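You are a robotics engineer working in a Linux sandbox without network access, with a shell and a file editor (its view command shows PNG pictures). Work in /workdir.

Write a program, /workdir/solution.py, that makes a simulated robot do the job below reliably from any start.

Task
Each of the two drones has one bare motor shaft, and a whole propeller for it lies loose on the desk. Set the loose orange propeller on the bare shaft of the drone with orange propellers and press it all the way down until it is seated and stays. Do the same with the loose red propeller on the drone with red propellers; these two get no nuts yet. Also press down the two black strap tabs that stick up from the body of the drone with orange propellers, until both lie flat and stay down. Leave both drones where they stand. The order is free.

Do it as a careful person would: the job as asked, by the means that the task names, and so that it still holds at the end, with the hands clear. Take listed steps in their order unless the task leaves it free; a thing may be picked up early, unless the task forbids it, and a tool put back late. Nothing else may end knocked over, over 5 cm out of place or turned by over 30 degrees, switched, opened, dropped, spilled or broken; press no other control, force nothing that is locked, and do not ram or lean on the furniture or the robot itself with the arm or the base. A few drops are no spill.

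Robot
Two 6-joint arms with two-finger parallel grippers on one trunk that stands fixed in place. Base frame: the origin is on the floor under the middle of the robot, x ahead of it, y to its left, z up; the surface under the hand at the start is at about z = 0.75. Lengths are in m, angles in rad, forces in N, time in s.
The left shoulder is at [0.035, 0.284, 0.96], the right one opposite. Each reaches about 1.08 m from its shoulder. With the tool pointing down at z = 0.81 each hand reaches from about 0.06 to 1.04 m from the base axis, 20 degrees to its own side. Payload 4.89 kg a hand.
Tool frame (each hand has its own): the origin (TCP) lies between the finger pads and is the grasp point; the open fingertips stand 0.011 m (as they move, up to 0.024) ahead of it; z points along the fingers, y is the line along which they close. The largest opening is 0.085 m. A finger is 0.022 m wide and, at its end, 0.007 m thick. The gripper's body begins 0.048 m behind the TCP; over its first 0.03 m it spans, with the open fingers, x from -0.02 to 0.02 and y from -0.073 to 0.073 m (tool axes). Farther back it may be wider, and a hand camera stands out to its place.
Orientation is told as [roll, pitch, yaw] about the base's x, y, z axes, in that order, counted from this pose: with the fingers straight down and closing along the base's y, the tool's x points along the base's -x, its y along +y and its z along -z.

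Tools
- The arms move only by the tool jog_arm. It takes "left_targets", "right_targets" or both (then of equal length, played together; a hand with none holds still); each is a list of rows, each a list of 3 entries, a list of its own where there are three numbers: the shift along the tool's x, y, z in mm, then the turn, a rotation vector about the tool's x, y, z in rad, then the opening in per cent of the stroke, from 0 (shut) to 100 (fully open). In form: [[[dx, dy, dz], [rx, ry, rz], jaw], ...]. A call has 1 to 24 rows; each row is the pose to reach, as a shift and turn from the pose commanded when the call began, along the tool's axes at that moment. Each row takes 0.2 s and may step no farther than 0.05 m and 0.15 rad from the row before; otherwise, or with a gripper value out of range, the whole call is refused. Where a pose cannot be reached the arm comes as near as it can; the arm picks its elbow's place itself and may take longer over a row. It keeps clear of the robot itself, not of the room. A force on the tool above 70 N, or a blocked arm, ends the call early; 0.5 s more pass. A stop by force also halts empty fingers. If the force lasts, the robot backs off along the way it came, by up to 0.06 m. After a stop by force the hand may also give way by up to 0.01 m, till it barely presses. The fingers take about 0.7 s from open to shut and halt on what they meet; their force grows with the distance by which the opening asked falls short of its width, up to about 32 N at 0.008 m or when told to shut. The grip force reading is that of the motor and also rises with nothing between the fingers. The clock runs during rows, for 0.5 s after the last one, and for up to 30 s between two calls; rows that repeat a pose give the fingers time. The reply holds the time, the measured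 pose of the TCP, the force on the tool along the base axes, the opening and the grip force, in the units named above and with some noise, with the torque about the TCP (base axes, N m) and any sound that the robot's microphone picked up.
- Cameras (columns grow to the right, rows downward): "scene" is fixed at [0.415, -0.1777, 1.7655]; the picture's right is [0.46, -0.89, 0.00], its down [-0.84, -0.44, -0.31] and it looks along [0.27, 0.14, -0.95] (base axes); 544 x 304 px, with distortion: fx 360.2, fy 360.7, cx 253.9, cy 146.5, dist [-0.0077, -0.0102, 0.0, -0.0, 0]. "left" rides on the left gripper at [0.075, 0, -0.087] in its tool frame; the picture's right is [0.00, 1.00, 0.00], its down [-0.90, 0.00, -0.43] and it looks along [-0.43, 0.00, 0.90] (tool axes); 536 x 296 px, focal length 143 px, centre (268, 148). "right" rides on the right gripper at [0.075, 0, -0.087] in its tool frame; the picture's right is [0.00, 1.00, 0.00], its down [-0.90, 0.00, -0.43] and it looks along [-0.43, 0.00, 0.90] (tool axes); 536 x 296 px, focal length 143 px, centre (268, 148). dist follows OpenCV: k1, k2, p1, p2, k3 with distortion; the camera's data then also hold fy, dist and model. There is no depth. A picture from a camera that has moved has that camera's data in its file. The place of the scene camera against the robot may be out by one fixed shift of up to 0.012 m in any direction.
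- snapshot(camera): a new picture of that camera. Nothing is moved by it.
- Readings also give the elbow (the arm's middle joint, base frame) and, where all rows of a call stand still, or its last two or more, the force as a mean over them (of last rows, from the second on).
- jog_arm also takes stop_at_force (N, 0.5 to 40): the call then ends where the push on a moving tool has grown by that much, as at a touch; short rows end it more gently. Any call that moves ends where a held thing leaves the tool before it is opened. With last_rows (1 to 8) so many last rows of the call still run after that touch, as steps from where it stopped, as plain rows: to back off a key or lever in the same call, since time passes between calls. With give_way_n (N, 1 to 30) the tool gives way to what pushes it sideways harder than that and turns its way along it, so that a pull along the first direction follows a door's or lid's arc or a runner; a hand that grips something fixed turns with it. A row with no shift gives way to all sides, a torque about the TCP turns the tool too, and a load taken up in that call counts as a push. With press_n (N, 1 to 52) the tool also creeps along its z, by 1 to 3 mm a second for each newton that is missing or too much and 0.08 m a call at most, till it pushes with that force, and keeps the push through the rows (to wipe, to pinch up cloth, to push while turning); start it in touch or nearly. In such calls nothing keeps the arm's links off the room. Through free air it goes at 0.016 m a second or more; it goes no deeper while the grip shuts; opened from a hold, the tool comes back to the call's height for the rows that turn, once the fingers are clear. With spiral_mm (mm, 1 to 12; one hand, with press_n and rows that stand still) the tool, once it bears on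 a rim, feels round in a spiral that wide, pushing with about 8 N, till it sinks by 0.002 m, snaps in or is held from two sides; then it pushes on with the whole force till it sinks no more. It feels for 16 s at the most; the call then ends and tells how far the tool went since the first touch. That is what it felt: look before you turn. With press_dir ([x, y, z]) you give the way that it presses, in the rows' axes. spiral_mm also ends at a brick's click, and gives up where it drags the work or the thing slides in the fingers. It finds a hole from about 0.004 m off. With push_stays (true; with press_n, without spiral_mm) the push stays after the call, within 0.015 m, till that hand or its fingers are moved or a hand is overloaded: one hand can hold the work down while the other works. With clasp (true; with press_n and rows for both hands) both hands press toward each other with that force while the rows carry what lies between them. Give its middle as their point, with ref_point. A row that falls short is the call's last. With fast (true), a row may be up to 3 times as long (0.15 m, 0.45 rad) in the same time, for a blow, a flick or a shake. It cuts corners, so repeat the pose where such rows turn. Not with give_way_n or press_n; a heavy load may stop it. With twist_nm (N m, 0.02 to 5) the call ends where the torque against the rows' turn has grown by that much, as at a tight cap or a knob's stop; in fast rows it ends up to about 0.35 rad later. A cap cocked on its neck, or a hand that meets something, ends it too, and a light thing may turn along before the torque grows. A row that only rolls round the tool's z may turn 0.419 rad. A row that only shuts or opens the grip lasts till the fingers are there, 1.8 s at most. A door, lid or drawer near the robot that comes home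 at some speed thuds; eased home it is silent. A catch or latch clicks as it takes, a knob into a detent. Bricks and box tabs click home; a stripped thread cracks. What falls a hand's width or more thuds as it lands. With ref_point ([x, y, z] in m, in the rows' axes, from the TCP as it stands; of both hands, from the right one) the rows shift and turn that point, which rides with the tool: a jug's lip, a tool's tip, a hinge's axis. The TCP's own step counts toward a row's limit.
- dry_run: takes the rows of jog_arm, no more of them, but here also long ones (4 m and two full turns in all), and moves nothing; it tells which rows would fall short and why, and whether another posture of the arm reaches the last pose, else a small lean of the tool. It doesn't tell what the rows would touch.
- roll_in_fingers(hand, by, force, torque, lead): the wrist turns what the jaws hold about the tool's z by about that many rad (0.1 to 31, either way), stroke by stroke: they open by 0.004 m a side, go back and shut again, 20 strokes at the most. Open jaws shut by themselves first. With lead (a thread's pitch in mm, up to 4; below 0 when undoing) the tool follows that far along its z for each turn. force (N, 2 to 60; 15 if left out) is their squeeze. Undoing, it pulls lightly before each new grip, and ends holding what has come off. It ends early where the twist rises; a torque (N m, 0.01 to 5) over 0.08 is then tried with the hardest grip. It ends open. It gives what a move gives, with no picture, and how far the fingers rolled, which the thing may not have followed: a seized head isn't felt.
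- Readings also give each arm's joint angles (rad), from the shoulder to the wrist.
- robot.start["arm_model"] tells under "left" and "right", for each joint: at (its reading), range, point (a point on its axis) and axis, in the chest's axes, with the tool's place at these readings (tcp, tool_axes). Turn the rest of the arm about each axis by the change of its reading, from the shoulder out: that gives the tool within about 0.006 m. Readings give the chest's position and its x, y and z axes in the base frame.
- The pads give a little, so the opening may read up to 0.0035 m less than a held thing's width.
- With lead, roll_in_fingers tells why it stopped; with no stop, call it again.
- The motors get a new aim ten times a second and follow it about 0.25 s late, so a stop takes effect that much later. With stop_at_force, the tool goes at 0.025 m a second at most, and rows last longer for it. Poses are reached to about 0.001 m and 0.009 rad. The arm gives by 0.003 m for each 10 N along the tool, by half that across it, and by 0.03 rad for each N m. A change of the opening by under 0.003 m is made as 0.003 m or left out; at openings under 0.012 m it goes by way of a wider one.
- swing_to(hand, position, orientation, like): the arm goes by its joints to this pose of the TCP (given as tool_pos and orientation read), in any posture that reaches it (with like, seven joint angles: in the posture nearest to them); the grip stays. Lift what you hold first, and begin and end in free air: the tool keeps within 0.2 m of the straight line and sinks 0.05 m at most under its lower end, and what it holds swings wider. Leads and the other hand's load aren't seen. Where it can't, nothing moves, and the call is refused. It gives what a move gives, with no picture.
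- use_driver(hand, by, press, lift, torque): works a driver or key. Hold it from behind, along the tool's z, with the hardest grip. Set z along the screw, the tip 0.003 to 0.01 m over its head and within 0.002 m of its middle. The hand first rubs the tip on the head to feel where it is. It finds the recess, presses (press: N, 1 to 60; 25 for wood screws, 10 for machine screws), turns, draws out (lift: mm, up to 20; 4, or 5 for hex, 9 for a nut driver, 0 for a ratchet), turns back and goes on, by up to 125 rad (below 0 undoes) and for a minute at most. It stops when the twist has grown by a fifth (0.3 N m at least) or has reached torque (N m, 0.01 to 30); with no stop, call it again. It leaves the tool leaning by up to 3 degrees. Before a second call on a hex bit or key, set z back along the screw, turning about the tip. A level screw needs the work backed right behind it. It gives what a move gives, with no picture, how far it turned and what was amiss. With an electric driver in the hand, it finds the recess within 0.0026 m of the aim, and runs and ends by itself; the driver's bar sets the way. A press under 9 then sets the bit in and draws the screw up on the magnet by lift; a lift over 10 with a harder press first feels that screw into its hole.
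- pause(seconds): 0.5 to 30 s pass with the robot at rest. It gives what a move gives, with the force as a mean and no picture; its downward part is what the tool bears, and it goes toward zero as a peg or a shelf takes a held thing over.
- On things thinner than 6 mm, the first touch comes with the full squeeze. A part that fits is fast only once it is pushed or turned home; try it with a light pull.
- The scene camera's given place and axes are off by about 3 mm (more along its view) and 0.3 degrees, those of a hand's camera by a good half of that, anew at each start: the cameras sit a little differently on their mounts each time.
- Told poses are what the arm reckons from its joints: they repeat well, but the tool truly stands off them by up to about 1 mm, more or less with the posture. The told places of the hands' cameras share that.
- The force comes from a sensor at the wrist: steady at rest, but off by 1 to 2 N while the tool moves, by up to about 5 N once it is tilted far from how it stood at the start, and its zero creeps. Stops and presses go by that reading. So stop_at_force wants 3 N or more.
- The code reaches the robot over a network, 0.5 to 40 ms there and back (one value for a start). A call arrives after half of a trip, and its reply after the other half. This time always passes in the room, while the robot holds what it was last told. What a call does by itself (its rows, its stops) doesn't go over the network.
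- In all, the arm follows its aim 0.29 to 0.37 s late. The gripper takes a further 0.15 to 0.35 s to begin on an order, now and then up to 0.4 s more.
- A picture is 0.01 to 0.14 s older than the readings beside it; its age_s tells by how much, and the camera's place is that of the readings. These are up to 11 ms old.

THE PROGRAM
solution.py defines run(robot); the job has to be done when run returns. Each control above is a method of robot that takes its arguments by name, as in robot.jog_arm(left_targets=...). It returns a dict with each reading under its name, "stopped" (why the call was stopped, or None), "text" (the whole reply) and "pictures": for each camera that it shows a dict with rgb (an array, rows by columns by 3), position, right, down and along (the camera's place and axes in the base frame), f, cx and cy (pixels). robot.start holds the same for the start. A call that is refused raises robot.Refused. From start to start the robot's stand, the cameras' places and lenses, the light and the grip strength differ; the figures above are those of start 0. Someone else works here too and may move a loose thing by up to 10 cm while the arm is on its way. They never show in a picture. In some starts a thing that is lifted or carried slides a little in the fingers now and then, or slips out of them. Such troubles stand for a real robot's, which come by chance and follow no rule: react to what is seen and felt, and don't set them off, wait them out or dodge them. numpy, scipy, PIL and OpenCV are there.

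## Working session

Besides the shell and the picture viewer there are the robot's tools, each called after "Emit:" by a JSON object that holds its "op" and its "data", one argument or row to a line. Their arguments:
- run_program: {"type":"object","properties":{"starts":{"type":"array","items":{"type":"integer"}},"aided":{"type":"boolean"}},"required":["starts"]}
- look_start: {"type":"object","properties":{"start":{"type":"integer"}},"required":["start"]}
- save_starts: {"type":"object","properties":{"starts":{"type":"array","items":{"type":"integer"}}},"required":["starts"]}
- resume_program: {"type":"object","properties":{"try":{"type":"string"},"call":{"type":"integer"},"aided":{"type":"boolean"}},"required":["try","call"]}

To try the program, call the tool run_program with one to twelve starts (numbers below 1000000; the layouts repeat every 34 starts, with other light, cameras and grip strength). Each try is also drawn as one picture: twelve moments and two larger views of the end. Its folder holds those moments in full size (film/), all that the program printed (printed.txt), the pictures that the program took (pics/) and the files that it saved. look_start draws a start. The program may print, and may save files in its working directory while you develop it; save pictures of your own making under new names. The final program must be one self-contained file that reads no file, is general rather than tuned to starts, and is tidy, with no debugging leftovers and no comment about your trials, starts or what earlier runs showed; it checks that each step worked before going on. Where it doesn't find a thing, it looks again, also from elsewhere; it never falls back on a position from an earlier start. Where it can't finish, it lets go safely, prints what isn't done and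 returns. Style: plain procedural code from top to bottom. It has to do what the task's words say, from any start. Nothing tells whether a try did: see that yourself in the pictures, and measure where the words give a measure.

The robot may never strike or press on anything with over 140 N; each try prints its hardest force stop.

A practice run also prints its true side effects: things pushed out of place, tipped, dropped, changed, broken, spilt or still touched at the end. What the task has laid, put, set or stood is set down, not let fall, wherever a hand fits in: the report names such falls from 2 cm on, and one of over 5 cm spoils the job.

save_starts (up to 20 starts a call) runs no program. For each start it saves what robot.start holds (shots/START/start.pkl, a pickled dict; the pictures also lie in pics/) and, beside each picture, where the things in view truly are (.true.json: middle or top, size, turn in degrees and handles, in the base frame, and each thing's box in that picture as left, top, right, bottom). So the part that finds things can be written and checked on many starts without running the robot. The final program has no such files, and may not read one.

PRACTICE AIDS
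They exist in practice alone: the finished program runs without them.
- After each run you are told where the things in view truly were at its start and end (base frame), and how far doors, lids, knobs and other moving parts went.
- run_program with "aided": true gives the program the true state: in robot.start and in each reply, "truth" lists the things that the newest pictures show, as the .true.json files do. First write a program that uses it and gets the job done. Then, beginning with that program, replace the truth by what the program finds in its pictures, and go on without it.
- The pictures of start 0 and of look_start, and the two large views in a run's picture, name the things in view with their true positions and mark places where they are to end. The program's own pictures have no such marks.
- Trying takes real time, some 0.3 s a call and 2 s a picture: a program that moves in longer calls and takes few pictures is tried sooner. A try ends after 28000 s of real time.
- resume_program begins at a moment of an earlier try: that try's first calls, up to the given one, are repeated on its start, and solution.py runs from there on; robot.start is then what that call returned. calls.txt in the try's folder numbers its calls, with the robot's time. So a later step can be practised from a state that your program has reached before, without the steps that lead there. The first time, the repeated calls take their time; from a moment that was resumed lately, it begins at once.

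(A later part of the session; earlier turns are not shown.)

View /workdir/sA.png

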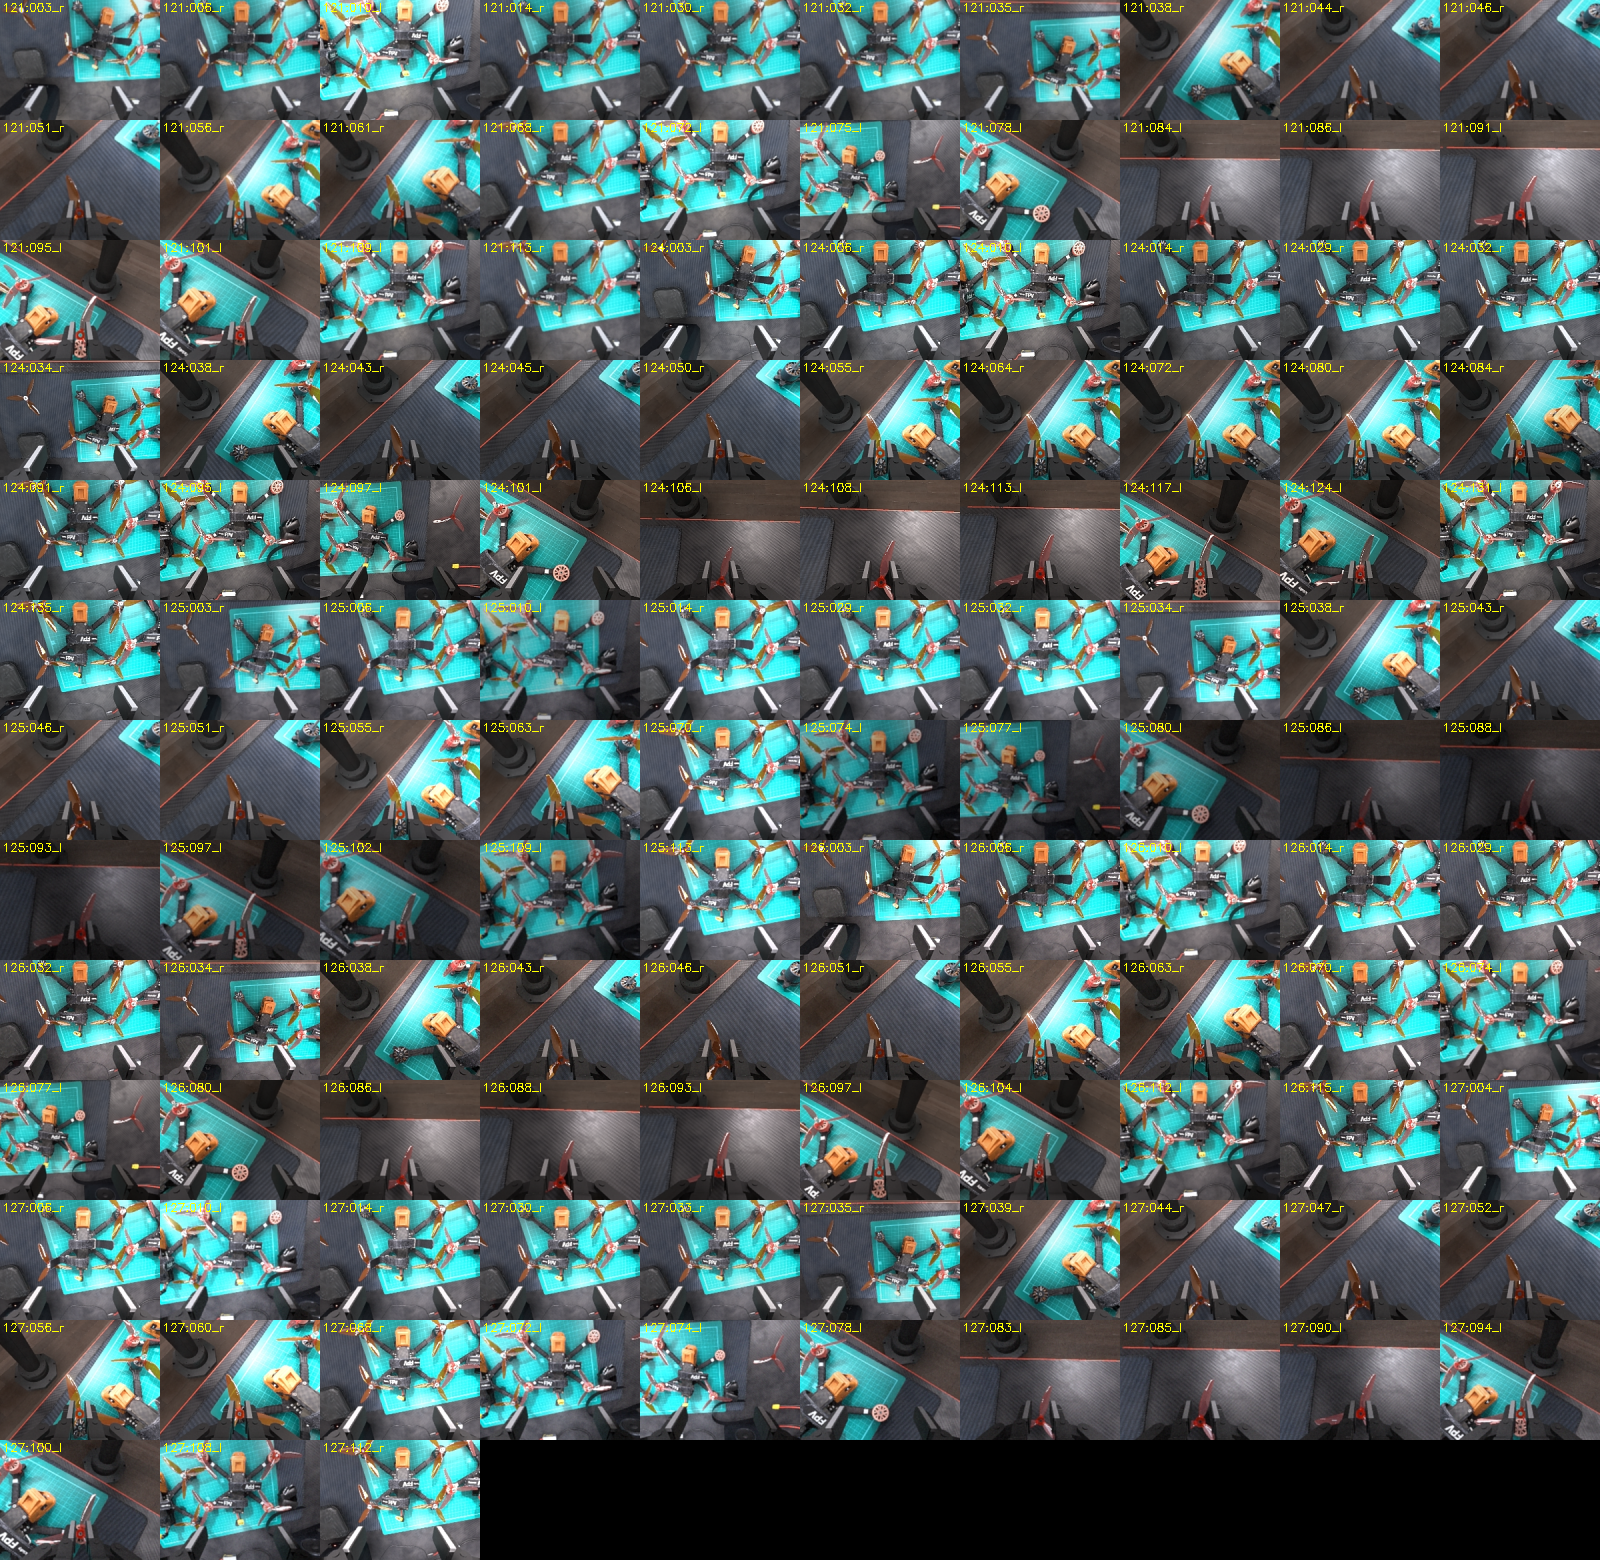

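View /workdir/sB.png

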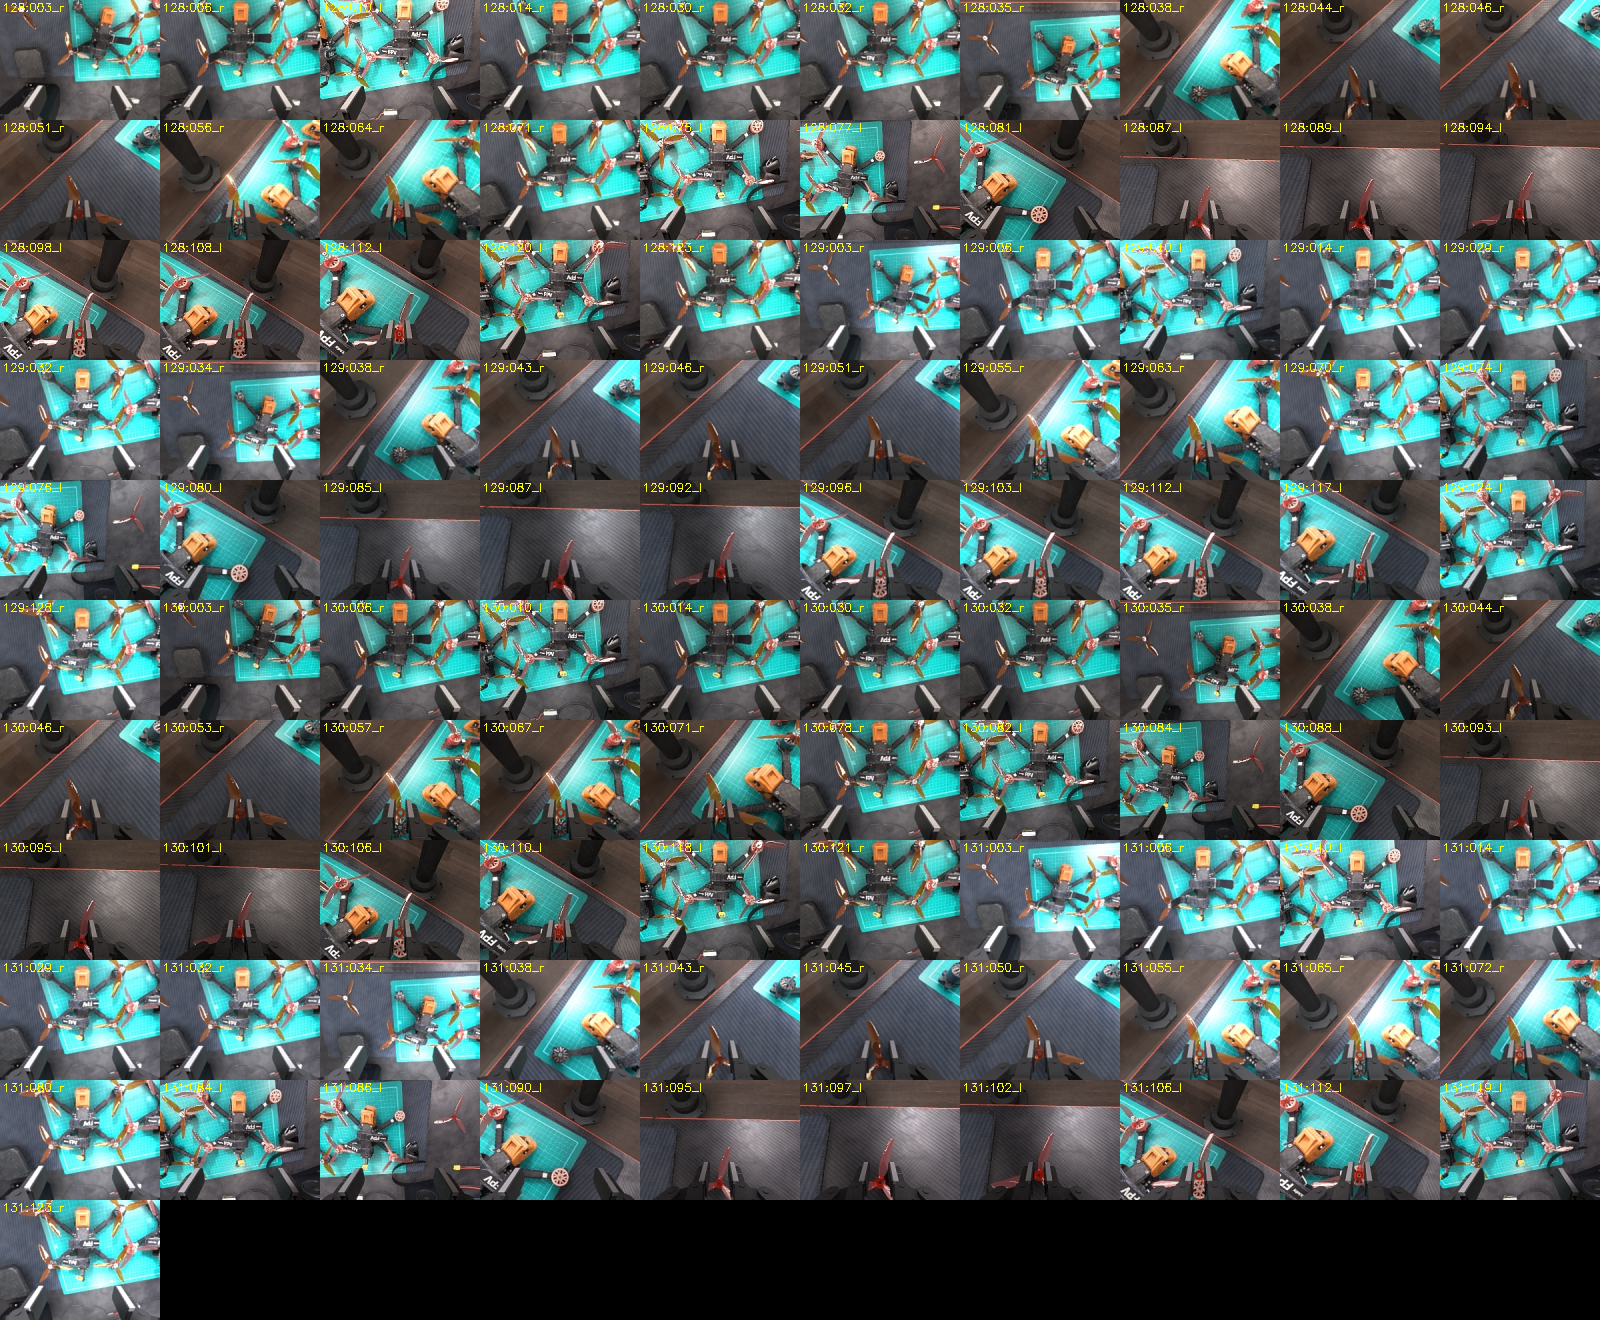

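View /workdir/runs/114_start123/film.png

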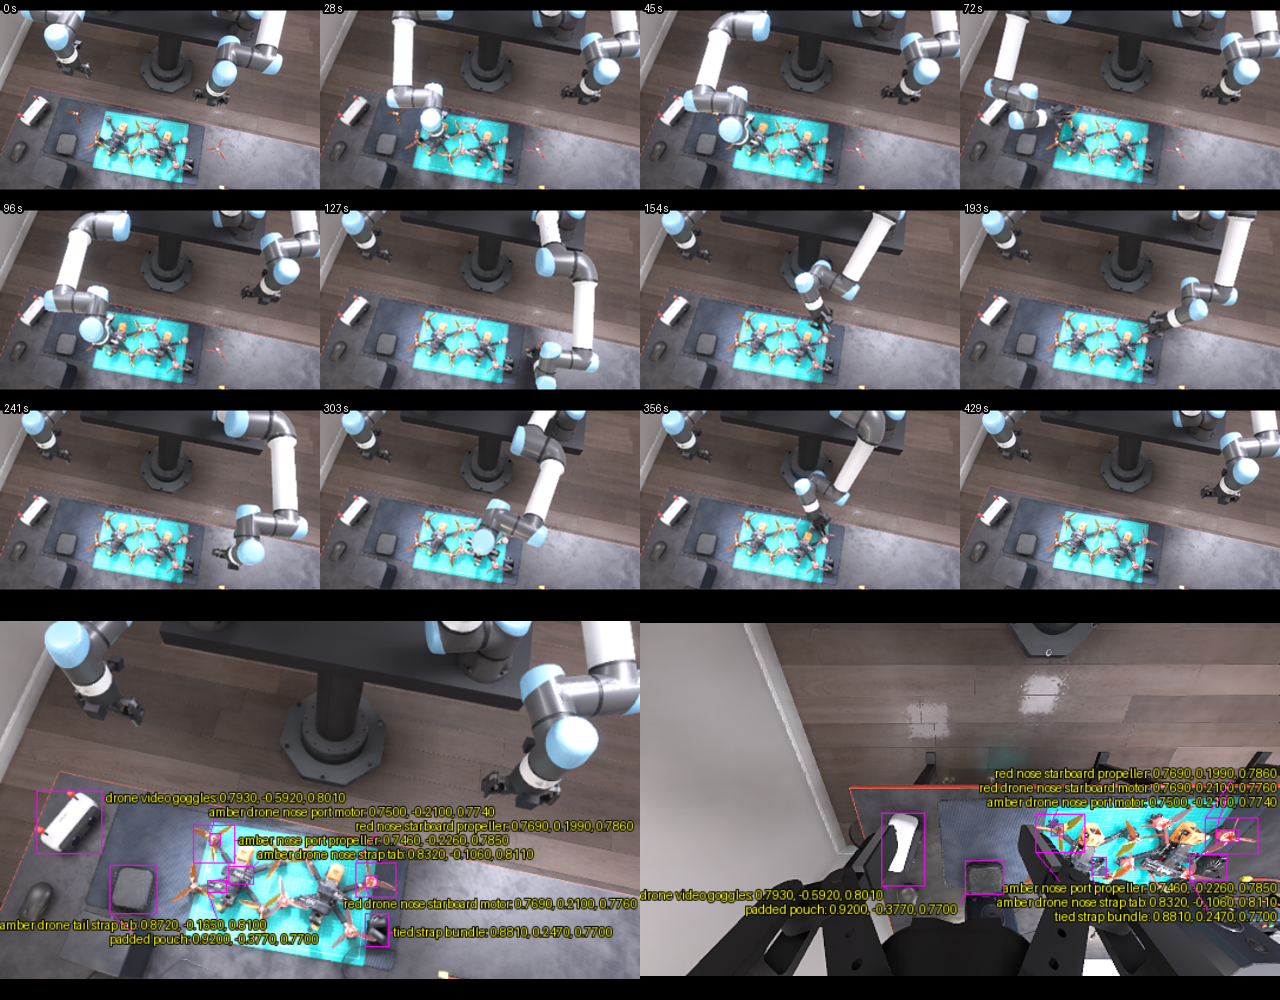

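```bash
cd /workdir && cmp solution.py runs/114_start132/solution.py && python -m py_compile solution.py && echo identical
```

```text
identical
```

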